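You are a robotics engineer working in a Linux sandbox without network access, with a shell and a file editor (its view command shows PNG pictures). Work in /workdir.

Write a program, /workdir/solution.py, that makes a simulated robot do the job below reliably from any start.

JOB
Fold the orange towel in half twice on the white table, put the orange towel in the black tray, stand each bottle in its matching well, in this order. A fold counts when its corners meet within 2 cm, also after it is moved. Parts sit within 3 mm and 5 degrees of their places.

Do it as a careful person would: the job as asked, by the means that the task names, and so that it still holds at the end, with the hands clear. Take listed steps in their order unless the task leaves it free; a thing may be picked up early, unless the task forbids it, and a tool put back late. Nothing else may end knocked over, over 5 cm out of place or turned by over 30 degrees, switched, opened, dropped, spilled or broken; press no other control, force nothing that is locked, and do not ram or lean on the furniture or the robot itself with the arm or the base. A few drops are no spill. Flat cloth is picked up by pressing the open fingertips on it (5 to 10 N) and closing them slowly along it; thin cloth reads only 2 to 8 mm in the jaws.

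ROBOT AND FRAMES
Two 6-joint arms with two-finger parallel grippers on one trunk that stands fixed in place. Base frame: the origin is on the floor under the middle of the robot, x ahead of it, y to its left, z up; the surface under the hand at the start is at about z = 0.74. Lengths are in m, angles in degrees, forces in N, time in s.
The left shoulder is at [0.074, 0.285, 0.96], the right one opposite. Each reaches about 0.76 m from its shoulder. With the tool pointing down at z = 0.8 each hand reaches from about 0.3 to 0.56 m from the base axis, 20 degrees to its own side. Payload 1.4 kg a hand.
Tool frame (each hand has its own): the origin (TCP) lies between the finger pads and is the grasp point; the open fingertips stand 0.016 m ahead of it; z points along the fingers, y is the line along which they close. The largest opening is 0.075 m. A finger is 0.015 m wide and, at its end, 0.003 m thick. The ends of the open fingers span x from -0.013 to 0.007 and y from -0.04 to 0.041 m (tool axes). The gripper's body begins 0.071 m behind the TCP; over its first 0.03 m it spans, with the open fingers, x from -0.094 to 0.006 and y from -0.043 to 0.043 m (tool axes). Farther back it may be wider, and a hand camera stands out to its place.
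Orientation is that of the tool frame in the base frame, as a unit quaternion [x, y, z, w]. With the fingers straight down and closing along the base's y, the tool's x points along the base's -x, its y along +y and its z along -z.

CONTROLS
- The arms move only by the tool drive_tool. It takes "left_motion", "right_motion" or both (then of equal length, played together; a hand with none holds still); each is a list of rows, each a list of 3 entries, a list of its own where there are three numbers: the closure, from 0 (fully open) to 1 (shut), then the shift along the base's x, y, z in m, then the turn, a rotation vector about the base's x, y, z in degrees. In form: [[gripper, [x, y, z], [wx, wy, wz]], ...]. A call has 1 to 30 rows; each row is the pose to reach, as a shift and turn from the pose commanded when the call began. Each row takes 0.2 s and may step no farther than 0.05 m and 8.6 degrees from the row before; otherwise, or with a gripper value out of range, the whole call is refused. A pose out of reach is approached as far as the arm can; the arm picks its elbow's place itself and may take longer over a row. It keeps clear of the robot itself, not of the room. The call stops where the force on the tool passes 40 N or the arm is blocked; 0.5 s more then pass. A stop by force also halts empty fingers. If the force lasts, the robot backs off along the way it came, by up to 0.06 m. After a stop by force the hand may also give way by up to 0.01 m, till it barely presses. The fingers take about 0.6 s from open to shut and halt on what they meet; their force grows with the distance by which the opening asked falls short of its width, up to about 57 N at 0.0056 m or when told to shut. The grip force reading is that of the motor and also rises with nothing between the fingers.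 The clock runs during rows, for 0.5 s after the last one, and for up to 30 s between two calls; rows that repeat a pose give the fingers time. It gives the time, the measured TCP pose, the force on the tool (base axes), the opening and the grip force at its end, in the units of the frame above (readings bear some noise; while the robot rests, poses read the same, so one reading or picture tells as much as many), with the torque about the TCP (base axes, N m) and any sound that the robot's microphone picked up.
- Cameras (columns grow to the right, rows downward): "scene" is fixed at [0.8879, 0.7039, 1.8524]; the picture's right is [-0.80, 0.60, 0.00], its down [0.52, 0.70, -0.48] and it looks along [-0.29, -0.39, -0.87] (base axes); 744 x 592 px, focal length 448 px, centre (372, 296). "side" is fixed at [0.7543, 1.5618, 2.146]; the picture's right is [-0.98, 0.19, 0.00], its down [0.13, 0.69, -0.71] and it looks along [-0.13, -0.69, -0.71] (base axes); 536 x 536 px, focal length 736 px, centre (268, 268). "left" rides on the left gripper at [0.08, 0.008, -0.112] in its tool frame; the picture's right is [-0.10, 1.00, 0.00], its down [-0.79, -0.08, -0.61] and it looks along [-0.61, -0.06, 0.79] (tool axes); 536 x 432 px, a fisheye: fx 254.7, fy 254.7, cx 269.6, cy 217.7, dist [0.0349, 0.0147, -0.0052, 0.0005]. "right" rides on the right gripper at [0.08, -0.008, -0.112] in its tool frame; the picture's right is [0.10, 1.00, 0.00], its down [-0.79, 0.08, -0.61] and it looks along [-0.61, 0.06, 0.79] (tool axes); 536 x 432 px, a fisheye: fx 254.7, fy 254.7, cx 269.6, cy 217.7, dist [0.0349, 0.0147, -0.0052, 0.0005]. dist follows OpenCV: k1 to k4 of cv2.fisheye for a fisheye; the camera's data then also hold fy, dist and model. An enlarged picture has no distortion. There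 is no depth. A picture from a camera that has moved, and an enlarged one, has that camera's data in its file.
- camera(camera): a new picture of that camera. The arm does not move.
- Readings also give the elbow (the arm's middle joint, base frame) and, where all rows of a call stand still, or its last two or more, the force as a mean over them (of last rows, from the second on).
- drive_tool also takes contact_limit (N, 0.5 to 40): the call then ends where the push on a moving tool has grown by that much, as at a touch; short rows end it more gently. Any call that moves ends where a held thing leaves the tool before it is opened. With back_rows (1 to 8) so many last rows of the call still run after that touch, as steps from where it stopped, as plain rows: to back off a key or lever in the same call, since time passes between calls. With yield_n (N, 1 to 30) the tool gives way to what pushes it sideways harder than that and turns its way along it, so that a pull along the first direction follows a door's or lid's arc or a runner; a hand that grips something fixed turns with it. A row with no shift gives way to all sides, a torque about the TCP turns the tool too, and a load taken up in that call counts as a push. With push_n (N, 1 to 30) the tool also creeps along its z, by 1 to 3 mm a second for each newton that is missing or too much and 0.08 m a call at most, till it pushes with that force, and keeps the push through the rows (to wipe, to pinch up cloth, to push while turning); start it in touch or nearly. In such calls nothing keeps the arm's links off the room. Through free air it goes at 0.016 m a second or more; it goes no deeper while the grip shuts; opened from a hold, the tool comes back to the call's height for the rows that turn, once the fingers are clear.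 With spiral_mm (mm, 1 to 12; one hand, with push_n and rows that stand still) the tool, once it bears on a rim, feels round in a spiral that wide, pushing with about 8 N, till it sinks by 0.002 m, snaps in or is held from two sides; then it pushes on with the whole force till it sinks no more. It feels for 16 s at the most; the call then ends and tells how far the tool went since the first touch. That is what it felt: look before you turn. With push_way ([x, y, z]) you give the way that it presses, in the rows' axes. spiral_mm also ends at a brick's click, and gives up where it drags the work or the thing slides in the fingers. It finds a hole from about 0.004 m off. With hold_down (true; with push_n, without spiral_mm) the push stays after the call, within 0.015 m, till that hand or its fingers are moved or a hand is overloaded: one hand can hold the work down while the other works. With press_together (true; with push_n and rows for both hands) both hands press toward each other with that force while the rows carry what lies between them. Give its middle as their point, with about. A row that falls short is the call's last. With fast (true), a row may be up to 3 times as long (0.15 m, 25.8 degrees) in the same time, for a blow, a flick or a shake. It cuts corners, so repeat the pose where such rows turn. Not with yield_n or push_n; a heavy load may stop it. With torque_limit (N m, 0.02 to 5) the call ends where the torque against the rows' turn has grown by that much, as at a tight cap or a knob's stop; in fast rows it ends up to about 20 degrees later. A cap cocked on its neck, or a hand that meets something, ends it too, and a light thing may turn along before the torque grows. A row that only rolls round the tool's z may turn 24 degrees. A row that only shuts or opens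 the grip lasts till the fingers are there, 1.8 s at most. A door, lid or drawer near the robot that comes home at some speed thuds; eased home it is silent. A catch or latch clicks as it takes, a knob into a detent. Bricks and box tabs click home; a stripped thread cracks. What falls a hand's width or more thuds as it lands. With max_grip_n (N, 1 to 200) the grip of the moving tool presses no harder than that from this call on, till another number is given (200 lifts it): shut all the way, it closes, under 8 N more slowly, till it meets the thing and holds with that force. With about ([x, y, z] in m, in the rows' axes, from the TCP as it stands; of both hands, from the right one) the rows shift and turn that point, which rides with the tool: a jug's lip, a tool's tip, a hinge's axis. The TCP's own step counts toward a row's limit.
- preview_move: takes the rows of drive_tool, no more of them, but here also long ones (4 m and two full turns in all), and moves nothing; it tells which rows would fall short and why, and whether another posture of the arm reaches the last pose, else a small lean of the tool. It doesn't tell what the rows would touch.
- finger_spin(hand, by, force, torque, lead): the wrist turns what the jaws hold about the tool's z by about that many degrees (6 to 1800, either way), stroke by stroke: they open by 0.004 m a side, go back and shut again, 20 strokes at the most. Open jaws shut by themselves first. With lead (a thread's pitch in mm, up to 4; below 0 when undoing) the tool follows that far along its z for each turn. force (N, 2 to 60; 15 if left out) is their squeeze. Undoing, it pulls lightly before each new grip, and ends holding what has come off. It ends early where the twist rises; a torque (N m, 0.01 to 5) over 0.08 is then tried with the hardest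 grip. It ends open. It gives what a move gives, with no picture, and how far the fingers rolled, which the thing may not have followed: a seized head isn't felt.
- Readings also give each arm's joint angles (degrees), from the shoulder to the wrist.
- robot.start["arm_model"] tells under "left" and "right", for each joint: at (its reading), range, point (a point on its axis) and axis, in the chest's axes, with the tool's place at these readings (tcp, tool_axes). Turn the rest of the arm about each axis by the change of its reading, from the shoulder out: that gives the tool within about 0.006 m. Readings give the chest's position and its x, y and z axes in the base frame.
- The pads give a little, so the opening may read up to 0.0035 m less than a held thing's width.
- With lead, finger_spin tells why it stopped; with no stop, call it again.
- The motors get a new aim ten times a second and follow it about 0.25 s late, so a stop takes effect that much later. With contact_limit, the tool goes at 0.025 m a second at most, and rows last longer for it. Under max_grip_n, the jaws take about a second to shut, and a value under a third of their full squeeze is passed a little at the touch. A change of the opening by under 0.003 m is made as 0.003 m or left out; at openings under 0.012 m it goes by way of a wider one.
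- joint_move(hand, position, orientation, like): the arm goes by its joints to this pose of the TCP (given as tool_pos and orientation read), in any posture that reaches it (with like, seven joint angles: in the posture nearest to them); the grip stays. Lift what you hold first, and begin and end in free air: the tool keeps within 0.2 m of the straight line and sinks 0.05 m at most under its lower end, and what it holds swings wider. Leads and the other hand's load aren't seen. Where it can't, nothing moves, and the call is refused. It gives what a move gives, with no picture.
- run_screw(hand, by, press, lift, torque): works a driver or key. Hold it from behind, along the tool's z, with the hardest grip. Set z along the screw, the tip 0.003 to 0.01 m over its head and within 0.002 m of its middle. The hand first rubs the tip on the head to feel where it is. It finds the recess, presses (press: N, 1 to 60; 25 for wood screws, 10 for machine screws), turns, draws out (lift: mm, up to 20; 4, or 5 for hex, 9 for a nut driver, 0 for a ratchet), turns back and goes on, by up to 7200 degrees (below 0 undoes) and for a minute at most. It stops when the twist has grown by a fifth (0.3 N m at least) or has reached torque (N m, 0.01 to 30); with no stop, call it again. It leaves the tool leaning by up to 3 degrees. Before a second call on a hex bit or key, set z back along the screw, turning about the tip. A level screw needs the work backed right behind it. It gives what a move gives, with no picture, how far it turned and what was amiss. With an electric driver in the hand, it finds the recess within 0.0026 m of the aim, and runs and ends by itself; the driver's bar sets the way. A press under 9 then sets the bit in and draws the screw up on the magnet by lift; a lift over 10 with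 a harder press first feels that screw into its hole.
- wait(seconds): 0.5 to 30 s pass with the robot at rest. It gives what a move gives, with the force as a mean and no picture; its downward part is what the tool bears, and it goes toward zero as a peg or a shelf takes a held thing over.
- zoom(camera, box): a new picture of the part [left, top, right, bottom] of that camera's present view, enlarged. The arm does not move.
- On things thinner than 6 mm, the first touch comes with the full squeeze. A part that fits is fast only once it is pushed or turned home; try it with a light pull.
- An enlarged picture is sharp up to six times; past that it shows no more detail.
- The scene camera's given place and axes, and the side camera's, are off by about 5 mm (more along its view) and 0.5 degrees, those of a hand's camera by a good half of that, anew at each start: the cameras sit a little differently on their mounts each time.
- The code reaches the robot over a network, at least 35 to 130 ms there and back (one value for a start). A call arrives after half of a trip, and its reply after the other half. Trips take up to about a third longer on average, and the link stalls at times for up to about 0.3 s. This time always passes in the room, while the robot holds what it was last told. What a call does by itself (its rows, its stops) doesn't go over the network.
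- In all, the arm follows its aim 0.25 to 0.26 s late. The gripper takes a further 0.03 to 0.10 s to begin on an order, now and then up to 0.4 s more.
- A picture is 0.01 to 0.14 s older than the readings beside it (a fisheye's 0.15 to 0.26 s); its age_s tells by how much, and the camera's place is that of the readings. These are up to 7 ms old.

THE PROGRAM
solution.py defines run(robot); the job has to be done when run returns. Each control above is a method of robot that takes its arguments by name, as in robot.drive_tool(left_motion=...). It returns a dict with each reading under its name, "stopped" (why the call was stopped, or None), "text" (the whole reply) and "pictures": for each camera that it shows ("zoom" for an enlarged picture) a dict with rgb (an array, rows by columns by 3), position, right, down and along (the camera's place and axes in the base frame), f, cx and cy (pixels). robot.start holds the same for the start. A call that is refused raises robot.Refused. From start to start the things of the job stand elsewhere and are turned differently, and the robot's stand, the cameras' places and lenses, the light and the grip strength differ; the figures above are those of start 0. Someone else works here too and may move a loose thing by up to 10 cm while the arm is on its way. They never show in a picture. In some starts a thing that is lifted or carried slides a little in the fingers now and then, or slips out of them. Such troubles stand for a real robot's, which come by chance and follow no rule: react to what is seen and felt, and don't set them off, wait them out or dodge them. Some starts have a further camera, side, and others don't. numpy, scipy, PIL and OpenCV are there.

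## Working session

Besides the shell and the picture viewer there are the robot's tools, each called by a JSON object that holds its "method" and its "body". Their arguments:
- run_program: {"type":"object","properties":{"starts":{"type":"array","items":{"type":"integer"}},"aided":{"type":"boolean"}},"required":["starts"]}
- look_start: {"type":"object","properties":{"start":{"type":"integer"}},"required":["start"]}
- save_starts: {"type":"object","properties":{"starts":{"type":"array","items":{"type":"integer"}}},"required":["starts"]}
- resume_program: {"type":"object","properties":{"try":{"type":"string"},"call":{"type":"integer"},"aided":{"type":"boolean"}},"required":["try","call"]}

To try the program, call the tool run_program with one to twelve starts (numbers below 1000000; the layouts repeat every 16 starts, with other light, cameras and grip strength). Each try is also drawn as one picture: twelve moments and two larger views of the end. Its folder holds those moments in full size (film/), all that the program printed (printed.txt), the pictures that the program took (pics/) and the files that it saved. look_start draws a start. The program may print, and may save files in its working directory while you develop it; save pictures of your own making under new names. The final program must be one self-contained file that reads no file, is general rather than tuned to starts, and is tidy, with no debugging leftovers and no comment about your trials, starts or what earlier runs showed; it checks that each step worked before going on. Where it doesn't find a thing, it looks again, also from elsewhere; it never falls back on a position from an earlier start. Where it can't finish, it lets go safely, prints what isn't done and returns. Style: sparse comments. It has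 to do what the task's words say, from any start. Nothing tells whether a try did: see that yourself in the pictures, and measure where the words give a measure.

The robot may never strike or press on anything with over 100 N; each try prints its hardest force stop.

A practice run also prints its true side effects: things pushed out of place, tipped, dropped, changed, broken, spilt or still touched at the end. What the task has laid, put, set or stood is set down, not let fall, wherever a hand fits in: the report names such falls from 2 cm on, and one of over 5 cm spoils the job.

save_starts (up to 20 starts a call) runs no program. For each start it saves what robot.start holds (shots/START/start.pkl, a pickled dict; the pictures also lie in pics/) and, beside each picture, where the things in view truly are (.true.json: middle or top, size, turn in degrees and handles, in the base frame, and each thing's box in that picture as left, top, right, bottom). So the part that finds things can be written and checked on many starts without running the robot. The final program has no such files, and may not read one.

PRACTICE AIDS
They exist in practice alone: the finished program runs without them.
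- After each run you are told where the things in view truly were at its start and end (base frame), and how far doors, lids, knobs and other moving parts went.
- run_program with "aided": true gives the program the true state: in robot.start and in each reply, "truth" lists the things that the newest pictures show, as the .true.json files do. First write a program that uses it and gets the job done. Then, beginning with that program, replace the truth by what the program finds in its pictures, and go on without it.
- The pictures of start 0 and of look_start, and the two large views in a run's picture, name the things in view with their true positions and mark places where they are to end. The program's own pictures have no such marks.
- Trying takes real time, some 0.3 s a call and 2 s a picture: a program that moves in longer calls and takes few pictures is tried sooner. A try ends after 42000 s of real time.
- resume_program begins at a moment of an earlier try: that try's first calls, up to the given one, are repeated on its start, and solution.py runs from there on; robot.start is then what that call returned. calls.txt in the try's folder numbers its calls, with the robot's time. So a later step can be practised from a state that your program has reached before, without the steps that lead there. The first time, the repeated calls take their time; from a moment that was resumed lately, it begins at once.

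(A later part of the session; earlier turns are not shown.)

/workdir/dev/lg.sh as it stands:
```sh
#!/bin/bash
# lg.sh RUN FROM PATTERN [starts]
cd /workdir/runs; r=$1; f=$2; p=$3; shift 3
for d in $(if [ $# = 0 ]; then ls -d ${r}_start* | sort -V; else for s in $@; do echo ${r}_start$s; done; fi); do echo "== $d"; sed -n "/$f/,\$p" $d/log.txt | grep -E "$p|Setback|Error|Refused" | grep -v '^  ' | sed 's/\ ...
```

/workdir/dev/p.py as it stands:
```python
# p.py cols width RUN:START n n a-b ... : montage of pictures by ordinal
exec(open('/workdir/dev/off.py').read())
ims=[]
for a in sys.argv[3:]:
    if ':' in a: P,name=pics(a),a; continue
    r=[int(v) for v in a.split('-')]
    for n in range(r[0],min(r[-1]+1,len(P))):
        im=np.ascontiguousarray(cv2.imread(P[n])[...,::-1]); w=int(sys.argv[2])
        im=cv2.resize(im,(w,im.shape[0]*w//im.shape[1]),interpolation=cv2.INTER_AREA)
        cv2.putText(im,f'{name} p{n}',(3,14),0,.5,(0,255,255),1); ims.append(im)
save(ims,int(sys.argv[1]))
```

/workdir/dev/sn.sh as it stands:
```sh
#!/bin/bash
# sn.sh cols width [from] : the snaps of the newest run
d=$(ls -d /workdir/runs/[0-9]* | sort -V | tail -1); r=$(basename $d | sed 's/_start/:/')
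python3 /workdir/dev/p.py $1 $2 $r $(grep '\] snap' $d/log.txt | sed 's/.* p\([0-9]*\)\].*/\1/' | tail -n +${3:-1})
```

```bash
cd /workdir && W=170 dev/lg.sh 064 'stage fold2' 'snap|lower|edge|tips|stage|oblong|shut|call|held|etb|rror'; dev/sn.sh 3 480 5
```

```text
== 064_start11
[53 p14] stage fold2
[56 p15] oblong (.1877 .3651) .9489 84.5235
[57 p16] snap (365 135 743) (1 11 11) (395 491 745) (7 3 6)
[67 p18] oblong (.1795 .3674) .9308 91.1660
[68 p19] snap (359 308 743) (11 0 11) (704 317 745) (4 -6 4)
[68 p19] stage take2
[83 p22] shut right [ 5.6 13.1  6.8] (-1.5000 -1.8000 4.3000)
[84 p22] held right .0041
[98 p25] shut left [11.2 -2.8  6.5] (-.3000 .1000 5.8000)
[99 p25] held left .0041
[102 p26] snap (298 278 981) (-3 -1 15) (463 295 745) (4 -6 4)
[104 p27] snap (342 280 871) (4 -1 15) (463 295 745) (4 -6 4)
[106 p28] lower right [.4713 .1146] (([.4827 .1155] .9146))
[108 p29] lower left [.4713 .2904] (([.4655 .2941] .7639))
[108 p29] edge .1794 95.5110
[112 p30] lower right [ 5.7 -8.7] [0.7 1.8 0.5]
[114 p31] lower left [3.  7.2] [ 0.2  1.2 -4.7]
[115 p31] tips ([-16.5  26.9  29.1] [ -9.5 -26.6  28.6])
[116 p32] snap ALL 21 (467 297 745) ((4 -6 4) (-16 -11 22) (-11 -11 36))
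[119 p33] snap ALL 21 (467 298 744) ((4 -6 5) (15 -11 8) (-6 -10 16))
[120 p33] stage stow
[126 p35] oblong (.1876 .1926) .9411 94.9542
[127 p36] snap ALL 21 (467 298 744) ((4 -6 5) (15 -11 8) (-6 -10 16))
```

View /tmp/m.png

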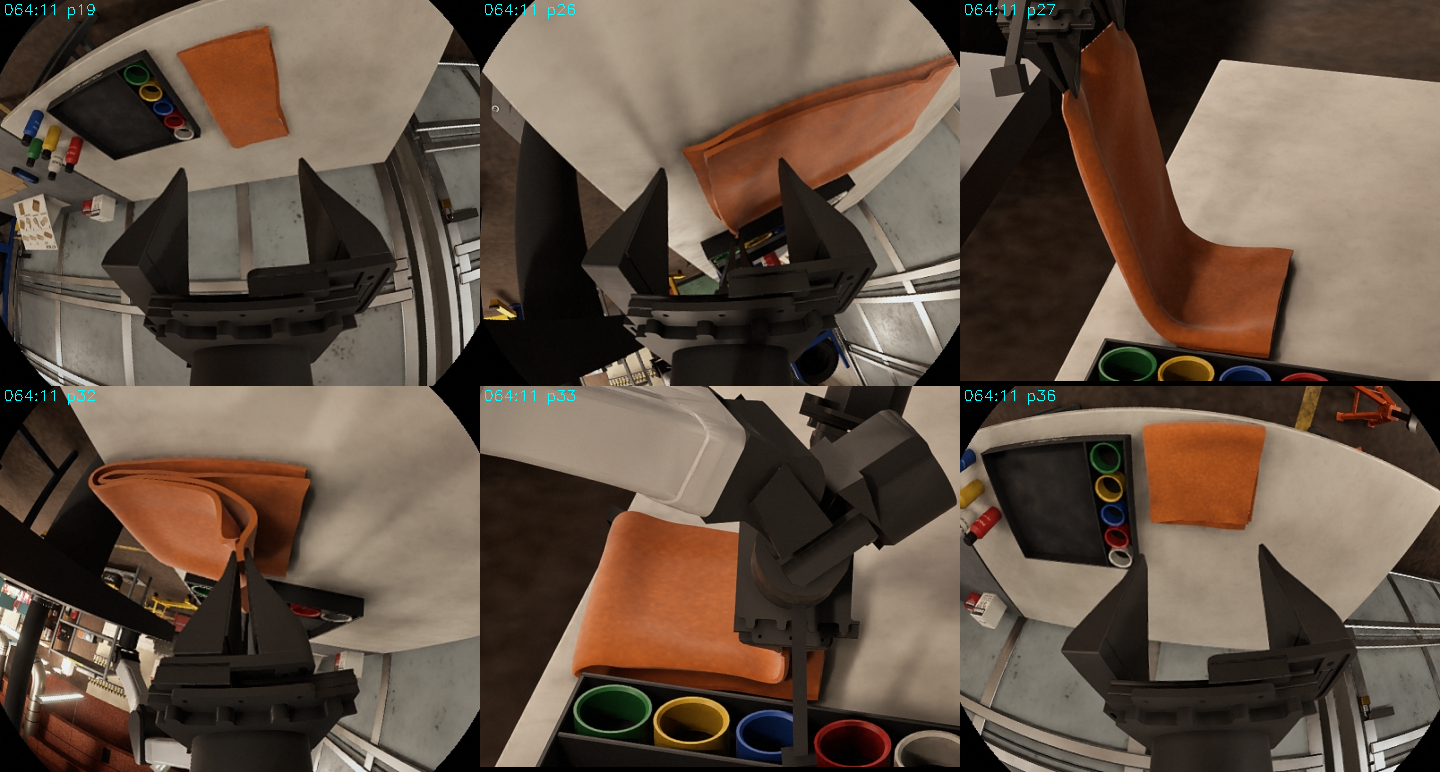

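```bash
cd /workdir && ls && wc -l src/*.py dev/*.py && cat dev/mk.sh && cat src/a_geometry.py src/b_view.py
```

```text
dev
pics
runs
shots
solution.py
src
start0
    94 src/a_geometry.py
   126 src/b_view.py
   217 src/c_things.py
   293 src/d_arm.py
   182 src/e_cloth.py
   299 src/f_towel.py
   400 src/g_bottles.py
    51 src/h_run.py
   241 dev/base.py
    11 dev/crop.py
   166 dev/dbg.py
   152 dev/dbg2.py
    26 dev/e1.py
    26 dev/e10.py
    35 dev/e11.py
    31 dev/e12.py
    23 dev/e13.py
    34 dev/e14.py
    35 dev/e15.py
    32 dev/e16.py
    33 dev/e2.py
    23 dev/e3.py
    34 dev/e4.py
    35 dev/e5.py
    33 dev/e6.py
    36 dev/e7.py
    18 dev/e8.py
    14 dev/e9.py
    12 dev/mont.py
    35 dev/off.py
   274 dev/old_f_towel_045.py
    11 dev/p.py
    21 dev/pulls.py
    26 dev/s_bite.py
     7 dev/s_bot.py
    34 dev/s_d2.py
    45 dev/s_dr.py
    11 dev/s_f1.py
    11 dev/s_f2.py
    35 dev/s_hang.py
    11 dev/s_jam.py
    21 dev/s_kin.py
    17 dev/s_level.py
    60 dev/s_rep.py
    30 dev/s_rot.py
    26 dev/s_rub.py
    38 dev/s_sc.py
    13 dev/s_tw.py
     3 dev/s_var.py
    31 dev/see.py
     3 dev/sub.py
    21 dev/t_cam.py
     8 dev/t_kin.py
    15 dev/t_kin2.py
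    24 dev/t_kin3.py
    23 dev/t_kin4.py
    22 dev/t_plan.py
    14 dev/t_ring.py
    12 dev/t_ring2.py
    19 dev/t_shape.py
    18 dev/t_top.py
   110 dev/tip.py
    16 dev/top.py
     6 dev/truths.py
    43 dev/x_new.py
  3826 total
#!/bin/bash
# mk.sh [stage] : dev build (with dev/s_STAGE.py as entry) ; mk.sh final : the program without logging
cd /workdir
if [ "$1" = final ]; then
  cat src/[a-h]_*.py | grep -v '^ *LOG(' > solution.py
else
  cat src/[a-h]_*.py dev/dbg2.py > solution.py
  [ -n "$1" ] && cat dev/s_$1.py >> solution.py
fi
python3 -m py_compile solution.py && rm -rf __pycache__ && wc -l solution.py
"""Folds a towel twice, lays it in the tray and stands the bottles in their wells."""
import contextlib
import copy
import functools
import itertools
import math
from collections import namedtuple

import cv2
import numpy as np
from scipy.optimize import least_squares
from scipy.spatial.transform import Rotation as Rot

TABLE = 0.74
MAX_OPEN = 0.075
UP = np.array([0.0, 0.0, 1.0])
DOWN_POSE = np.diag([-1.0, 1.0, -1.0])
TIPS = np.array([0.0, 0.0, 0.016])
PLATE = np.array([0.163, 0.44, 0.885])
CAMERA = np.array([0.08, 0.0, -0.112])
FINGER = np.array([[0.004, 0, 0.016], [0.004, 0.003, 0.016], [-0.003, 0, 0.016], [0.006, 0.025, -0.05],
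                   [0.006, 0.025, -0.065], [0.006, 0, -0.065], [-0.07, 0, -0.065]])


class Setback(Exception):
    """A step did not work out and has to be begun anew."""


def unit(v):
    v = np.asarray(v, float)
    return v / (np.linalg.norm(v, axis=-1, keepdims=True) + 1e-12)


def dist(a, b):
    return float(np.linalg.norm(np.asarray(a, float) - np.asarray(b, float)))


def at(xy, z):
    xy = np.asarray(xy, float)[..., :2]
    return np.concatenate([xy, np.broadcast_to(z, xy.shape[:-1])[..., None]], -1)


def heading(v):
    return math.degrees(math.atan2(v[1], v[0]))


def way(deg):
    return np.stack([np.cos(np.radians(deg)), np.sin(np.radians(deg))], -1)


def wrap(deg, period=360.0):
    return (deg + period / 2) % period - period / 2


def turn(axis, deg):
    return cv2.Rodrigues(unit(axis) * math.radians(deg))[0]


def swing(a, b):
    """The least turn that takes one direction into another."""
    return turn(np.cross(a, b), math.degrees(math.atan2(np.linalg.norm(np.cross(a, b)), np.dot(a, b))))


def angle(r0, r1):
    return math.degrees(math.acos(np.clip((np.trace(r0.T @ r1) - 1) / 2, -1, 1)))


def lattice(low, high, cell):
    return np.stack(np.meshgrid(*(np.arange(a, b, cell) for a, b in zip(low, high))), -1)


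def ramp(x, zero, one):
    return np.clip((x - zero) / (one - zero), 0, 1)


def tool_rot(yaw, tilt=0.0):
    """Fingers down, leaning by tilt towards yaw, closing level and across yaw."""
    return turn(UP, yaw) @ turn([0, 1, 0], -tilt) @ DOWN_POSE


def leaning(toward, deg):
    """Swings fingers that point down by deg towards a heading."""
    return turn(at(way(toward - 90), 0), deg)


def plate_gap(points):
    """Distance of points from the plate that carries the arms."""
    return np.max([points[..., 0] - PLATE[0], np.abs(points[..., 1]) - PLATE[1], points[..., 2] - PLATE[2], 0.83 - points[..., 2]], 0)


def closure(width):
    return float(np.clip(1 - width / MAX_OPEN, 0, 1))


HUES = {'orange': (19, 11, 0.42), 'red': (358, 12, 0.38), 'yellow': (44, 13, 0.4), 'green': (125, 45, 0.26), 'blue': (220, 30, 0.3)}


def balance(rgb):
    """Colour of white in a picture, from its brighter, pale pixels."""
    p = rgb.reshape(-1, 3)[::5].astype(float)
    top = p.max(1)
    p = p[(p.min(1) > 0.55 * top) & (top < 250)]
    level = p.mean(1)
    return np.median(p[level >= np.percentile(level, 60)], 0)


class View:
    """A picture with its camera."""

    def __init__(self, pic, white):
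        self.pos = np.array(pic['position'], float)
        self.rot = Rot.from_matrix(np.array([pic['right'], pic['down'], pic['along']], float).T).as_matrix()
        self.f, self.c = float(pic['f']), np.array([pic['cx'], pic['cy']], float) - 0.5
        self.k = np.array(pic['dist'], float) if pic.get('model') == 'fisheye' else None
        self.rgb = cv2.GaussianBlur((pic['rgb'] / white).astype(np.float32), (0, 0), 0.7 if self.k is not None else 1.2)
        self.hsv = cv2.cvtColor(self.rgb, cv2.COLOR_RGB2HSV)
        rows, cols = self.rgb.shape[:2]
        self.clear = np.zeros((rows, cols), np.uint8)
        self.clear[2:-2, 2:-2] = 1
        if self.k is not None:
            self.clear[np.linalg.norm(lattice((0, 0), (cols, rows), 1) - self.c, axis=-1) > 1.08 * self.f] = 0
        self.field = self.clear.copy()

    def _bent(self, t):
        k = self.k
        return t * (1 + t * t * (k[0] + t * t * (k[1] + t * t * (k[2] + t * t * k[3]))))

    def project(self, points):
        p = (np.asarray(points, float) - self.pos) @ self.rot
        if self.k is None:
            return self.c + self.f * p[..., :2] / np.maximum(p[..., 2:], 1e-2)
        r = np.hypot(p[..., :1], p[..., 1:2]) + 1e-12
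        return self.c + self.f * p[..., :2] / r * self._bent(np.minimum(np.arctan2(r, p[..., 2:]), 1.7))

    def hide(self, points, rim=0.02):
        """Marks the hull of these points as covered."""
        hull = cv2.convexHull(self.project(points).round().astype(np.int32))
        cv2.fillConvexPoly(self.clear, hull, 0)
        cv2.polylines(self.clear, [hull], True, 0, max(1, int(2 * rim * self.f)))

    def anew(self, bare=False):
        """The same picture with a mask of its own; a bare one has nothing marked as covered."""
        view = copy.copy(self)
        view.clear = (self.field if bare else self.clear).copy()
        return view

    def pick(self, image, pixels):
        u = np.asarray(pixels, np.float32)
        flat = u.reshape(-1, u.shape[-2], 2)
        out = cv2.remap(image.astype(np.float32), flat[..., 0], flat[..., 1], cv2.INTER_LINEAR)
        return out.reshape(u.shape[:-1] + image.shape[2:])

    def sample(self, image, points):
        return self.pick(image, self.project(points))

    def tint(self, name):
        """How well each pixel matches a colour, from 0 to 1."""
        hue, colour, light = np.moveaxis(self.hsv, -1, 0)
        if name == 'black':
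            return ramp(light, 0.42, 0.28) * ramp(colour * light, 0.16, 0.1)
        if name == 'white':
            return ramp(light, 0.3, 0.45) * ramp(colour, 0.36, 0.24)
        middle, span, vivid = HUES[name]
        return ramp(np.abs(wrap(hue - middle)), span + 2, span - 2) * ramp(colour, vivid - 0.08, vivid + 0.08) * ramp(light, 0.08, 0.16)

    def match(self, parts, places, least=0.7):
        """Score of a pattern at each place; a part is (weight, image, points as seen from the place)."""
        score = 0.0
        for weight, image, points in parts:
            u = self.project(places[..., None, :] + points)
            seen = self.pick(self.clear, u)
            score = score + weight * (self.pick(image, u) * seen).sum(-1) / np.maximum(seen.sum(-1), least * seen.shape[-1])
        return score

    def fit(self, outline, spread):
        """Parameters that lay a model's lines on the picture's edges, and the share that found an edge.

        outline(parameters) lists (points, sign): the left of the line is brighter (1), darker (-1) or just other (0).
        """
        spread = np.asarray(spread, float)
        logs = np.log(self.rgb + 0.08)
        draws = np.random.default_rng(0).standard_normal((900, len(spread)))

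        def trace(z):
            lines = [(self.project(points), sign) for points, sign in outline(z * spread)]
            return (np.concatenate([(u[1:] + u[:-1]) / 2 for u, _ in lines]),
                    np.concatenate([unit(np.diff(u, axis=0)) @ [[0, -1], [1, 0]] for u, _ in lines]),
                    np.concatenate([[sign] * (len(u) - 1) for u, sign in lines]))

        z, width = np.zeros(len(spread)), 1.2
        pixel = max(1.0, self.f / 450)
        for _ in range(2):
            u, normal, sign = trace(z)
            slope = np.stack([((trace(z + 0.05 * e)[0] - u) * normal).sum(1) / 0.05 for e in np.eye(len(z))]) / pixel
            seen = self.pick(self.clear, u) > 0.99
            if seen.sum() < 10:
                return z * spread, 0.0
            u, normal, sign, slope = u[seen], normal[seen], sign[seen], slope[:, seen]
            reach = int(np.clip(2.5 * width * np.linalg.norm(slope, axis=0).max(), 6, 45))
            ticks = np.arange(-reach, reach + 0.1, 0.5)
            line = u[:, None] + pixel * ticks[:, None] * normal[:, None]
            step = pixel * normal[:, None]
            ahead, behind = self.pick(logs, line + step), self.pick(logs, line - step)
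            change = np.where(sign[:, None] == 0, np.linalg.norm(ahead - behind, axis=-1),
                              sign[:, None] * (ahead.max(-1) - behind.max(-1)))
            edges = np.maximum(change, 0) / (np.abs(change) + 0.2) * self.pick(self.clear, line)
            mean, scatter = z.copy(), np.eye(len(z)) * width
            for _ in range(7):
                tries = mean + draws @ scatter
                shifts = (tries - z) @ slope
                blur = max(0.4, 0.3 * shifts.std(0).mean())
                soft = (edges[:, None] * np.exp(-0.5 * ((ticks[:, None] - ticks) / blur) ** 2)).max(-1)
                found = soft[np.arange(len(u)), np.clip(np.round(2 * (shifts + reach)).astype(int), 0, len(ticks) - 1)]
                best = np.argsort(0.5 * (tries ** 2).sum(1) - 100 * found.mean(1))[:40]
                mean = tries[best].mean(0)
                scatter = 1.3 * np.linalg.cholesky(np.cov(tries[best].T).reshape(len(z), -1) + 1e-6 * np.eye(len(z))).T
            z, width = mean, 0.5
        return z * spread, float((found[best[0]] > 0.25).mean())
```

```bash
cd /workdir && cat src/c_things.py
```

```text
SIZES = {'green': (0.021, 0.09), 'yellow': (0.020, 0.10), 'blue': (0.018, 0.10), 'red': (0.020, 0.11), 'white': (0.021, 0.11)}
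CAP_RADIUS, CAP_HEIGHT, NECK = 0.0127, 0.022, 0.034
TRAY_HALF, RIM, WELL_DEPTH = np.array([0.14, 0.155]), 0.03, 0.026
WELL_PITCH, WELL_ROW, BAY = 0.0536, 0.119, -0.033
SIDE = 0.357


def hide_hand(view, pos, rot, width):
    for side in (1, -1):
        view.hide(pos + ((FINGER + [0, width / 2, 0]) * [1, side, 1]) @ rot.T, 0.03)
    view.hide(pos + np.array([[0.006, y, z] for y in (-0.055, 0.055) for z in (-0.058, -0.08, -0.11, -0.14)]) @ rot.T)


def hide_plate(view):
    for y in np.arange(-PLATE[1], PLATE[1], 0.04):
        strip = np.array([[x, y + dy, PLATE[2]] for x in np.linspace(0, PLATE[0], 9) for dy in (0, 0.04)])
        strip = strip[unit(strip - view.pos) @ view.rot[:, 2] > 0.2]
        if len(strip) > 2:
            view.hide(strip, 0.005)


def box_rim(half, count=6):
    ends = half * np.array([[1, 1], [-1, 1], [-1, -1], [1, -1], [1, 1]])
    return np.concatenate([np.linspace(a, b, count, endpoint=False) for a, b in zip(ends, ends[1:])])


class Tray:
    """The tray: its middle at the height of the rim, its turn and the colours of its wells."""

    def __init__(self, middle, yaw, colours=None):
        self.middle, self.rot, self.colours = middle, turn(UP, yaw), colours

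    @classmethod
    def find(cls, view, colours=None):
        """Finds the whole tray in a picture, leaning by as much as the camera is out of true."""
        black = view.tint('black')
        rings = cv2.GaussianBlur(1 - black, (0, 0), 2)
        wells = np.array([[(i - 2) * WELL_PITCH + x, WELL_ROW + y, 0] for i in range(5) for x, y in 0.022 * way(np.arange(0, 360, 90))])
        best = (0.0, None, None)
        for yaw, rise in itertools.product(range(-15, 16, 5), (-0.03, 0, 0.03)):
            rot, places = turn(UP, yaw), at(lattice((0.18, -0.36), (0.64, 0.16), 0.009), TABLE + RIM + rise)
            score = view.match([(1, black, at(box_rim(TRAY_HALF - 0.008), 0) @ rot.T), (0.7, rings, wells @ rot.T),
                                (-1, black, at(box_rim(TRAY_HALF + 0.016), -RIM / 2) @ rot.T)], places)
            best = max(best, (score.max(), places.reshape(-1, 3)[score.argmax()], yaw), key=lambda b: b[0])
        if best[0] < 0.6:
            return None
        tray = cls(best[1], best[2], colours)
        for spread in (0.02, 0.015, 0.008):
            tray.refine(view, tray.sides(view), spread, 0.04)
        if colours is None:
            circles = [tray.circle(i, 0.023, 0, np.arange(0, 360, 15)) for i in range(5)]
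            tints = {name: view.sample(view.tint(name), circles).mean(1) for name in SIZES}
            tray.colours = max(itertools.permutations(SIZES), key=lambda order: sum(tints[n][i] for i, n in enumerate(order)))
            if min(tints[n][i] for i, n in enumerate(tray.colours)) < 0.2:
                return None
        whole = tray.refine(view, tray.sides(view) + tray.rings(), 0.004, 0.02) > 0.7
        return tray if whole or colours and tray.refine(view, tray.sides(view), 0.002, 0.01) > 0.75 else None

    def place(self, x, y, z=0.0):
        return self.middle + self.rot @ [x, y, z]

    def well(self, colour):
        return self.place((self.colours.index(colour) - 2) * WELL_PITCH, WELL_ROW)

    def circle(self, i, radius, z, angles):
        return self.place((i - 2) * WELL_PITCH, WELL_ROW) + at(radius * way(angles), z) @ self.rot.T

    def rings(self, colours=SIZES):
        angles, lines = np.linspace(0, 360, 25), []
        for name in colours:
            i, radius = self.colours.index(name), SIZES[name][0]
            lines += [(self.circle(i, radius + 0.0053, 0, angles), 1), (self.circle(i, radius + 0.001, -0.002, -angles), 1)]
        return lines

    def sides(self, view):
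        ends = box_rim(TRAY_HALF, 1)
        eye = (view.pos - self.middle) @ self.rot[:, :2]
        return [(self.middle + at(np.linspace(a, b, 25)[1:-1], -RIM * ((eye - a) @ (a + b) > 0)) @ self.rot.T, -1)
                for a, b in zip(ends, np.roll(ends, -1, 0))]

    def shift_to(self, view, reach):
        """Moves the tray to where the picture best shows the colours of its wells."""
        shifts = at(lattice((-reach, -reach), (reach, reach), 0.002), 0).reshape(-1, 3)
        angles, parts = np.arange(0, 360, 30), []
        for i, name in enumerate(self.colours):
            tint, radius = view.tint(name), SIZES[name][0]
            parts += [(1, tint, self.circle(i, radius + 0.003, 0, angles)), (-0.5, tint, self.circle(i, radius + 0.012, 0.01, angles))]
        self.middle = self.middle + shifts[(view.match(parts, shifts) - 2 * np.linalg.norm(shifts, axis=1)).argmax()]

    def refine(self, view, lines, spread, lean):
        """Fits some of the tray's lines to the picture and gives the share of them that was found."""
        pivot = np.concatenate([points for points, _ in lines]).mean(0)
        moved = lambda p, x: (p - pivot) @ cv2.Rodrigues(x[3:])[0].T + pivot + x[:3]
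        x, found = view.fit(lambda x: [(moved(p, x), sign) for p, sign in lines], [spread] * 3 + [lean, lean, max(lean, 0.02)])
        if found > 0.5:
            self.middle, self.rot = moved(self.middle, x), cv2.Rodrigues(x[3:])[0] @ self.rot
        return found

    def gap(self, points):
        """Level distance of points from the tray, below zero within it."""
        return (np.abs((at(points, 0) - self.middle) @ self.rot[:, :2]) - TRAY_HALF).max(-1)


class Bottle:
    """A bottle: the middle of its foot and the way from there to its cap."""

    def __init__(self, colour, foot=None, axis=UP):
        self.colour, self.foot, self.axis = colour, foot, axis
        self.radius, self.height = SIZES[colour]

    @property
    def upright(self):
        return self.axis[2] > 0.9

    @property
    def frame(self):
        return swing(UP, self.axis) if self.upright else turn(UP, heading(self.axis)) @ turn([0, 1, 0], math.degrees(math.acos(self.axis[2])))

    def point(self, height):
        return self.foot + self.axis * height

    def grip(self, height):
        return self.point(height) + UP * 0.003 * (not self.upright)

    def settled(self, propped):
        """The same bottle squared to the table, unless something may prop it up."""
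        if self.axis[2] > (0.998 if propped else 0.9):
            return Bottle(self.colour, self.foot if propped else at(self.foot, TABLE))
        return self if propped else Bottle(self.colour, at(self.foot, TABLE + self.radius), unit(at(self.axis, 0)))

    @staticmethod
    def around(view, foot, axis, radius, heights, angles):
        """Points round the axis, angles counting from the side that faces the camera."""
        rel = view.pos - foot
        front = unit(rel - (rel @ axis)[..., None] * axis)[..., None, :]
        heights, angles = (a.reshape(-1, 1) for a in np.broadcast_arrays(np.array(heights), np.radians(angles)))
        return heights * axis + radius * (np.cos(angles) * front + np.sin(angles) * np.cross(axis, front))

    def hull(self, view):
        angles = np.arange(0, 360, 30)
        return self.foot + np.concatenate([self.around(view, self.foot, self.axis, r, z, angles) for r, z in
                                           ((self.radius, 0), (self.radius, self.height - NECK), (CAP_RADIUS, self.height))])

    def outline(self, view, foot, axis, sunk=0.0):
        rel = view.pos - foot
        away = np.linalg.norm(np.cross(rel, axis))
        body, cap = (math.degrees(math.acos(min(0.9, r / away))) for r in (self.radius, CAP_RADIUS))
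        r, top, neck, span = self.radius, self.height, self.height - CAP_HEIGHT, np.linspace
        shaft = span(sunk + 0.003, top - NECK - 0.002, 9)
        lines = [(r, shaft, body, 0), (r, shaft, -body, 0), (r, top - NECK, span(-body, body, 7), 0),
                 (CAP_RADIUS, span(neck, top, 6), cap, -1), (CAP_RADIUS, span(top, neck, 6), -cap, -1),
                 (CAP_RADIUS, top, span(cap, 360 - cap if rel @ axis > top else -cap, 11), -1),
                 (CAP_RADIUS, neck, span(-cap, cap, 9), -1)]
        if not sunk:
            lines.append((r, 0, span(-body, body if rel @ axis > 0 else body - 360, 13), 0))
        return [(foot + self.around(view, foot, axis, *line[:3]), line[3]) for line in lines]

    def pattern(self, view, feet, axis, sunk=0.0):
        """The coloured shaft, the black cap and what sets them off, for the bottle with its foot at each of these places."""
        black, tint = view.tint('black'), cv2.morphologyEx(view.tint(self.colour), cv2.MORPH_CLOSE, np.ones((7, 7)))
        ring = lambda *args: self.around(view, feet, axis, *args)
        shaft, top = np.linspace(sunk + 0.012, self.height - NECK + 0.003, 4)[:, None], self.height
        return [(1, tint, ring(self.radius * 0.85, shaft, [-45, 0, 45])),
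                (1, black, ring(CAP_RADIUS * 0.7, [[top - 0.014], [top - 0.003]], [-80, 0, 80])),
                (-0.8, black, ring(CAP_RADIUS * 1.6, [top - 0.012, top - 0.012, top + 0.008, top + 0.008], [90, -90, 150, -150])),
                (-0.1 if self.colour == 'white' else -0.5, tint, ring(self.radius * 1.4, shaft, [-90, 90]))]

    def shows(self, view, sunk=0.0):
        """How fully both shaft and cap are seen in their colours."""
        feet = self.foot[None]
        return min(view.match([part], feet, 0.35)[0] for part in self.pattern(view, feet, self.axis, sunk)[:2])

    def search(self, view, places, axes=(UP,)):
        """Yields the matches among these places with their scores, the best first."""
        places = places.reshape(-1, 3)
        feet = [places + UP * self.radius * (1 - axis[2]) - at(axis, 0) * self.height / 2 for axis in axes]
        scores = np.array([view.match(self.pattern(view, foot, axis), foot) for foot, axis in zip(feet, axes)])
        while scores.max() > 0:
            i, j = np.unravel_index(scores.argmax(), scores.shape)
            yield scores[i, j], Bottle(self.colour, feet[i][j], axes[i])
            scores[:, np.linalg.norm(places - places[j], axis=1) < 0.03] = 0

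    def refine(self, view, spread=0.005, lean=0.02, sunk=0.0):
        """Fits the outline to the picture and gives the share of it that was found."""
        across = unit(np.cross(self.axis, view.pos - self.foot))
        middle = self.point(self.height / 2)

        def pose(x):
            axis = unit(self.axis + x[3] * across + x[4] * np.cross(self.axis, across))
            return middle + x[:3] - axis * self.height / 2, axis

        return self._fit(view, pose, [spread, spread, min(spread, 0.005 + lean / 30), lean, lean], sunk)

    def refine_held(self, view, pos, rot, slack):
        """As refine, for a bottle that can only slide between the pads and swivel on them."""
        def pose(x):
            swivel = cv2.Rodrigues(rot @ [x[3], x[4], 0])[0]
            return pos + swivel @ (self.point(x[2]) - pos) + rot @ [x[0], x[1], 0], swivel @ self.axis

        return self._fit(view, pose, [0.001 + 0.0003 * slack, 0.002, 0.0015 * slack, 0.004, 0.007 * slack ** 1.6])

    def _fit(self, view, pose, spreads, sunk=0.0):
        x, found = view.fit(lambda x: self.outline(view, *pose(x), sunk), spreads)
        if found > 0.5:
            self.foot, self.axis = pose(x)
        return found

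    def gap(self, points):
        """Distance of points from the bottle's surface."""
        rel = points - self.foot
        along = rel @ self.axis
        out = np.linalg.norm(rel - along[..., None] * self.axis, axis=-1)
        gaps = [np.hypot(np.maximum(out - r, 0), np.maximum(np.maximum(along - top, -along), 0)) + np.minimum(np.maximum(out - r, along - top), 0)
                for r, top in ((self.radius, self.height - NECK + 0.004), (CAP_RADIUS, self.height))]
        return np.minimum(*gaps)
```

```bash
cd /workdir && cat src/d_arm.py
```

```text
class Kinematics:
    """Closed-form reach of one arm, with lengths taken from the arm model."""

    def __init__(self, model, chest):
        p, axes = np.array(model['point']), np.array(model['axis'])
        self.base, self.height = p[0][:2] + chest[:2], p[1][2] + chest[2]
        self.offset = dist(p[1][:2], p[0][:2])
        self.upper, self.fore = dist(p[3], p[1]), dist(p[4], p[3])
        self.kink = model['at'][3] - math.degrees(math.acos(unit(p[3] - p[1]) @ unit(p[4] - p[3])))
        centre = p[6] + axes[6] * ((p[5] - p[6]) @ axes[6])
        self.wrist = dist(centre, p[4])
        self.centre = np.array(model['tool_axes']) @ (centre - np.array(model['tcp']))

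    def angles(self, pos, rot):
        """The six joints' angles for a pose, in radians, and how far the arm could still stretch."""
        w = pos + rot @ self.centre
        slew = math.atan2(w[1] - self.base[1], w[0] - self.base[0])
        c, s = math.cos(slew), math.sin(slew)
        x, y, z = (np.array([[c, s, 0], [-s, c, 0], [0, 0, 1]]) @ rot).T
        pitch = math.atan2(z[0], z[2]) % (2 * math.pi)
        out = math.hypot(w[0] - self.base[0], w[1] - self.base[1]) - self.offset - self.wrist * math.sin(pitch)
        up = w[2] - self.height - self.wrist * math.cos(pitch)
        span = math.hypot(out, up)
        bend = math.acos(max(-1, min(1, (span ** 2 - self.upper ** 2 - self.fore ** 2) / (2 * self.upper * self.fore))))
        shoulder = math.atan2(out, up) - math.atan2(self.fore * math.sin(bend), self.upper + self.fore * math.cos(bend))
        roll = -math.atan2(*(v[0] * math.cos(pitch) - v[2] * math.sin(pitch) for v in (y, x)))
        side = -math.atan2(z[1], math.hypot(z[0], z[2]))
        return np.array([slew, shoulder, bend, pitch - shoulder - bend, side, roll]), self.upper + self.fore - span

    def pose(self, angles):
        links, slopes = np.array([self.upper, self.fore, self.wrist]), np.cumsum(angles[1:4])
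        slew = cv2.Rodrigues(UP * angles[0])[0]
        rot = slew
        for axis in ([0, slopes[2], 0.0], [angles[4], 0, 0.0], [0.0, 0, angles[5]]):
            rot = rot @ cv2.Rodrigues(np.array(axis))[0]
        w = slew @ [self.offset + links @ np.sin(slopes), 0, self.height + links @ np.cos(slopes)]
        return w + [*self.base, 0] - rot @ self.centre, rot

    def offset_pose(self, pos, rot, offsets):
        """The pose that results when the joints stand off by so much."""
        angles = self.angles(pos, rot)[0]
        moved, turned = self.pose(angles + offsets)
        return pos + moved - self.pose(angles)[0], turned

    def margin(self, pos, rot, offsets):
        """Room left to the nearest limit, in degrees or, for the stretch, millimetres."""
        angles, stretch = self.angles(pos, rot)
        slew, shoulder, bend, wrist, side, roll = np.degrees(angles - offsets)
        return min(1000 * stretch, 170 - bend - self.kink, 88 - abs(wrist - self.kink), 88 - abs(side), 124 - abs(roll),
                   118 - shoulder, shoulder + 60, 120 - abs(slew))


def between(a, b, t):
    """A pose between two; the hand turns about the vertical the way that faces away from the robot."""
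    first, last = (Rot.from_matrix(pose[1] @ DOWN_POSE).as_euler('YXZ') for pose in (a, b))
    if angle(a[1], b[1]) < 60:
        rot = Rot.from_rotvec(Rot.from_matrix(b[1] @ a[1].T).as_rotvec() * t).as_matrix() @ a[1]
    else:
        rot = Rot.from_euler('YXZ', first + (last - first) * t).as_matrix() @ DOWN_POSE
    return a[0] + (b[0] - a[0]) * t, rot


class Arm:
    """One arm: keeps the commanded pose, turns paths into rows and looks through the hand's camera."""

    def __init__(self, rig, hand):
        self.rig, self.hand = rig, hand
        start = rig.robot.start
        self.kin = Kinematics(start['arm_model'][hand], np.array(start['chest position']))
        self.white, self.floor = balance(start['pictures'][hand]['rgb']), TABLE
        self.offsets, self.mount, self.calibrated = np.zeros(6), np.zeros(3), 0.85
        self.aim, self.aim_rot, self.grip = self.pos, self.rot, closure(self.width)

    def true(self, pos, rot, sign=1):
        """A pose as read with the joints' offsets taken out or, with sign -1, the other way round."""
        return self.kin.offset_pose(pos, rot, sign * self.offsets)

    def correct(self, offsets):
        aim = self.true(self.aim, self.aim_rot, -1)
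        self.offsets = offsets
        self.aim, self.aim_rot = self.true(*aim)

    def margin(self, pos, rot):
        return self.kin.margin(pos, rot, self.offsets)

    @property
    def read(self):
        last = self.rig.last
        return np.array(last[self.hand + '_tool_pos'], float), Rot.from_quat(last[self.hand + '_orientation']).as_matrix()

    @property
    def pos(self):
        return self.true(*self.read)[0]

    @property
    def rot(self):
        return self.true(*self.read)[1]

    @property
    def width(self):
        return float(self.rig.last[self.hand + '_width'])

    @property
    def force(self):
        return np.array(self.rig.last[self.hand + '_contact_force'], float)

    @property
    def tips(self):
        return self.pos + self.rot @ TIPS

    @property
    def lowest(self):
        return self.tips[2] - abs(self.rot[2, 1]) * self.width / 2

    def radial(self, point):
        return heading(point[:2] - self.kin.base)

    def eased(self, point, rot, need=16, about=TIPS):
        """The pose that puts a point of the tool here, leaned no more than the reach asks for."""
        best = (-1e9, None)
        for deg in sorted(range(-30, 80, 2), key=abs):
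            lean = leaning(self.radial(point), deg) @ rot
            pos = point - lean @ about
            best = max(best, (self.margin(pos, lean) - 0.02 * abs(deg), (pos, lean)), key=lambda b: b[0])
            if best[0] > need:
                break
        return best[1]

    def steps(self, path, step=0.04, count=None):
        """Poses one row apart along a path of (position, rotation)."""
        poses, a = [], (self.aim, self.aim_rot)
        for b in path:
            n = count or max(1, math.ceil(dist(a[0], b[0]) / step - 1e-6), math.ceil(angle(a[1], b[1]) / 7.4))
            while True:
                leg = [between(a, b, i / n) for i in range(n + 1)]
                if max(angle(u[1], v[1]) for u, v in zip(leg, leg[1:])) <= 7.5:
                    break
                n += 1
            poses, a = poses + leg[1:], b
        return poses

    def rows(self, poses):
        origin, turned = self.true(self.aim, self.aim_rot, -1)
        return [[float(grip), (pos - origin).tolist(), Rot.from_matrix(rot @ turned.T).as_rotvec(degrees=True).tolist()]
                for grip, (pos, rot) in zip(np.broadcast_to(self.grip, len(poses)), (self.true(*pose, -1) for pose in poses))]

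    def follow(self, path, step=0.04, **options):
        return self.rig.play({self: self.steps(path, step)}, **options)

    def shift(self, by, step=0.02, **options):
        return self.follow([(self.aim + by, self.aim_rot)], step, **options)

    def nudge(self, by, turned=np.eye(3), rise=0.02):
        """Corrects the pose by coming at it anew from above and from one side, so that the joints' friction always acts alike."""
        aim, rot = self.aim + by, turned @ self.aim_rot
        out = at(aim[:2] - self.kin.base, 0)
        aside = 0.01 * (np.cross(UP, out) - out)
        return self.follow([(aim + UP * rise + aside, rot), (aim + UP * rise * 0.6, rot), (aim, rot)], 0.012)

    def travel(self, pos, rot, width=None):
        """Goes to a pose by way of a height that is clear of all things."""
        if width is not None:
            self.grip = closure(width)
        a, b = (self.aim, self.aim_rot), (pos, rot)
        if dist(a[0][:2], b[0][:2]) > 0.03 or angle(a[1], b[1]) > 25:
            corners = [a] + [(at(p, max(p[2], TABLE + 0.17 + 0.06 * abs(r[2, 0]))), r) for p, r in (a, b)] + [b]
        else:
            corners = [a, b]
        path = []
        for u, v in zip(corners, corners[1:]):
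            n = math.ceil(max(dist(u[0], v[0]) / 0.04, angle(u[1], v[1]) / 6.5) - 1e-3)
            path += [self.eased(*between(u, v, (i + 1) / n), 10, np.zeros(3)) for i in range(n)]
        return self.follow(path[:-1] + [b], 0.044)

    def open(self, width, rows=2, **options):
        self.grip = closure(width)
        return self.rig.play({self: [(self.aim, self.aim_rot)] * rows}, **options)

    def shut_along(self, poses, lead, **options):
        """Shuts the fingers evenly along these poses; they are told to be shut some rows before the last."""
        self.grip = np.minimum(np.linspace(self.grip, 1 + (1 - self.grip) * lead / (len(poses) - lead), len(poses) + 1)[1:], 1)
        arrived = self.rig.play({self: poses}, **options)
        self.grip = 1.0 if arrived else closure(self.width)
        return arrived

    def look(self, box=None, rest=True):
        if rest:
            self.rig.wait()
        robot = self.rig.robot
        pic = robot.zoom(camera=self.hand, box=box)['pictures']['zoom'] if box else robot.camera(camera=self.hand)['pictures'][self.hand]
        view, (pos, rot) = View(pic, self.white), self.read
        view.pos, view.rot = self.pos + self.rot @ ((view.pos - pos) @ rot + self.mount), self.rot @ rot.T @ view.rot
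        if not box and self.width > 0.055 and self.calibrated < 0.95:
            self.calibrate(view)
        hide_hand(view, self.pos, self.rot, self.width)
        hide_plate(view)
        return view

    @staticmethod
    def coverage(points, pos, rot):
        """The share of these points that the camera sees past the fingers from a pose."""
        rays = unit((points - pos) @ rot - CAMERA)
        ahead = np.degrees(np.arctan2(-rays[:, 0], rays[:, 2]))
        return (ramp(ahead, -10, -4) * ramp(ahead, np.where(np.abs(rays[:, 1]) < 0.17, 48, 32), 26) * (np.abs(rays[:, 1]) < 0.7)).mean()

    def overlook(self, points):
        """Looks at these points from where the camera best takes them in."""
        middle, best = points.mean(0), (-1e9, None)
        for back, z, tilt, spin in itertools.product(np.arange(-0.06, 0.31, 0.03), np.arange(0.93, 1.14, 0.025),
                                                     range(0, 46, 5), (0, -30, 30)):
            out = self.radial(middle)
            pos, rot = at(middle[:2] - back * way(out), z), leaning(out, tilt) @ tool_rot(out + spin)
            if pos[0] < 0.2 or self.margin(pos, rot) < 12:
                continue
            eye = pos + rot @ CAMERA - middle
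            slant = math.degrees(math.acos(unit(eye)[2]))
            score = self.coverage(points, pos, rot) - 0.003 * slant - 0.2 * np.linalg.norm(eye) - 0.0003 * abs(spin)
            best = max(best, (score, (pos, rot)), key=lambda b: b[0])
        self.travel(*best[1], MAX_OPEN)
        return self.look()

    def vantages(self, points, count):
        """Poses that all have these points in view and differ as much as they can."""
        draws, poses = np.random.default_rng(0).uniform(-1, 1, (3000, 6)), []
        for x, y, z, spin, ahead, aside in draws:
            pos = at(points.mean(0)[:2] + [0.17 * x - 0.05, 0.28 * y], 1.01 + 0.08 * z)
            out = self.radial(pos)
            rot = leaning(out, 20 + 25 * ahead) @ leaning(out + 90, 25 * aside) @ tool_rot(out + 70 * spin)
            if pos[0] > 0.23 and self.margin(pos, rot) > 14:
                poses.append((self.coverage(points, pos, rot), pos, rot))
        poses = [pose[1:] for pose in sorted(poses, key=lambda pose: -pose[0])[:40]]
        angles = np.array([self.kin.angles(*pose)[0] for pose in poses]) * [1, 1, 1, 1, 1, 0.3]
        chosen = [0]
        while len(chosen) < count:
            chosen.append(np.linalg.norm(angles[:, None] - angles[chosen], axis=-1).min(1).argmax())
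        return [poses[i] for i in chosen]

    def calibrate(self, view):
        """Measures how the camera sits on its mount from the outline of the open fingers."""
        corners = np.array([[-0.0186, 0.0228], [0.0022, 0.0043], [0.0019, 0.0014], [-0.0074, 0.0013], [-0.0327, 0.0062]])
        edge = np.concatenate([np.linspace(a, b, 4, endpoint=False) for a, b in zip(corners, corners[1:])])
        edge, pos, rot = at(edge + [0, self.width / 2], TIPS[2]), self.pos, self.rot
        x, found = view.fit(lambda x: [(pos + (e + at(x, 0)) @ rot.T, 1) for e in (edge[::-1], edge * [1, -1, 1])], [0.003, 0.003])
        if found > self.calibrated:
            self.mount, self.calibrated = self.mount - at(x, 0), found
            view.pos = view.pos - rot @ at(x, 0)
            LOG('mount', self.hand, 1000 * self.mount, found)

    def park(self):
        side = math.copysign(1, self.kin.base[1])
        self.travel(*self.eased(np.array([0.28, 0.42 * side, 0.98]), tool_rot(20 * side)), MAX_OPEN)


class Rig:
    """Both arms and the latest readings."""

    def __init__(self, robot):
        self.robot, self.last = robot, robot.start
        self.left, self.right = Arm(self, 'left'), Arm(self, 'right')

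    def play(self, plans, **options):
        """Runs poses on one or both arms; tells whether they got there."""
        n = max(len(poses) for poses in plans.values())
        for i in range(0, n, 30):
            parts = {arm: (poses + poses[-1:] * n)[i:min(n, i + 30)] for arm, poses in plans.items()}
            self.last = self.robot.drive_tool(**options, **{arm.hand + '_motion': arm.rows(poses) for arm, poses in parts.items()})
            arrived, short = not self.last['stopped'], 'out of reach' in self.last['text']
            for arm, poses in parts.items():
                arm.aim, arm.aim_rot = poses[-1]
                astray = dist(arm.pos, arm.aim) > (0.012 if short else 0.045) or angle(arm.rot, arm.aim_rot) > (3 if short else 12)
                LOG('call', arm, astray)
                if astray or self.last['stopped']:
                    arm.aim, arm.aim_rot, arrived = arm.pos, arm.rot, False
            if not arrived:
                return False
        return True

    def together(self, paths, step=0.03, **options):
        """Moves both arms through paths of equally many legs, leg by leg in step."""
        plans, start = {arm: [] for arm in paths}, {arm: (arm.aim, arm.aim_rot) for arm in paths}
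        for legs in zip(*paths.values()):
            n = max(len(arm.steps([leg], step)) for arm, leg in zip(paths, legs))
            for arm, leg in zip(paths, legs):
                plans[arm] += arm.steps([leg], count=n)
                arm.aim, arm.aim_rot = leg
        for arm in paths:
            arm.aim, arm.aim_rot = start[arm]
        return self.play(plans, **options)

    def wait(self):
        self.last = self.robot.wait(seconds=0.5)
```

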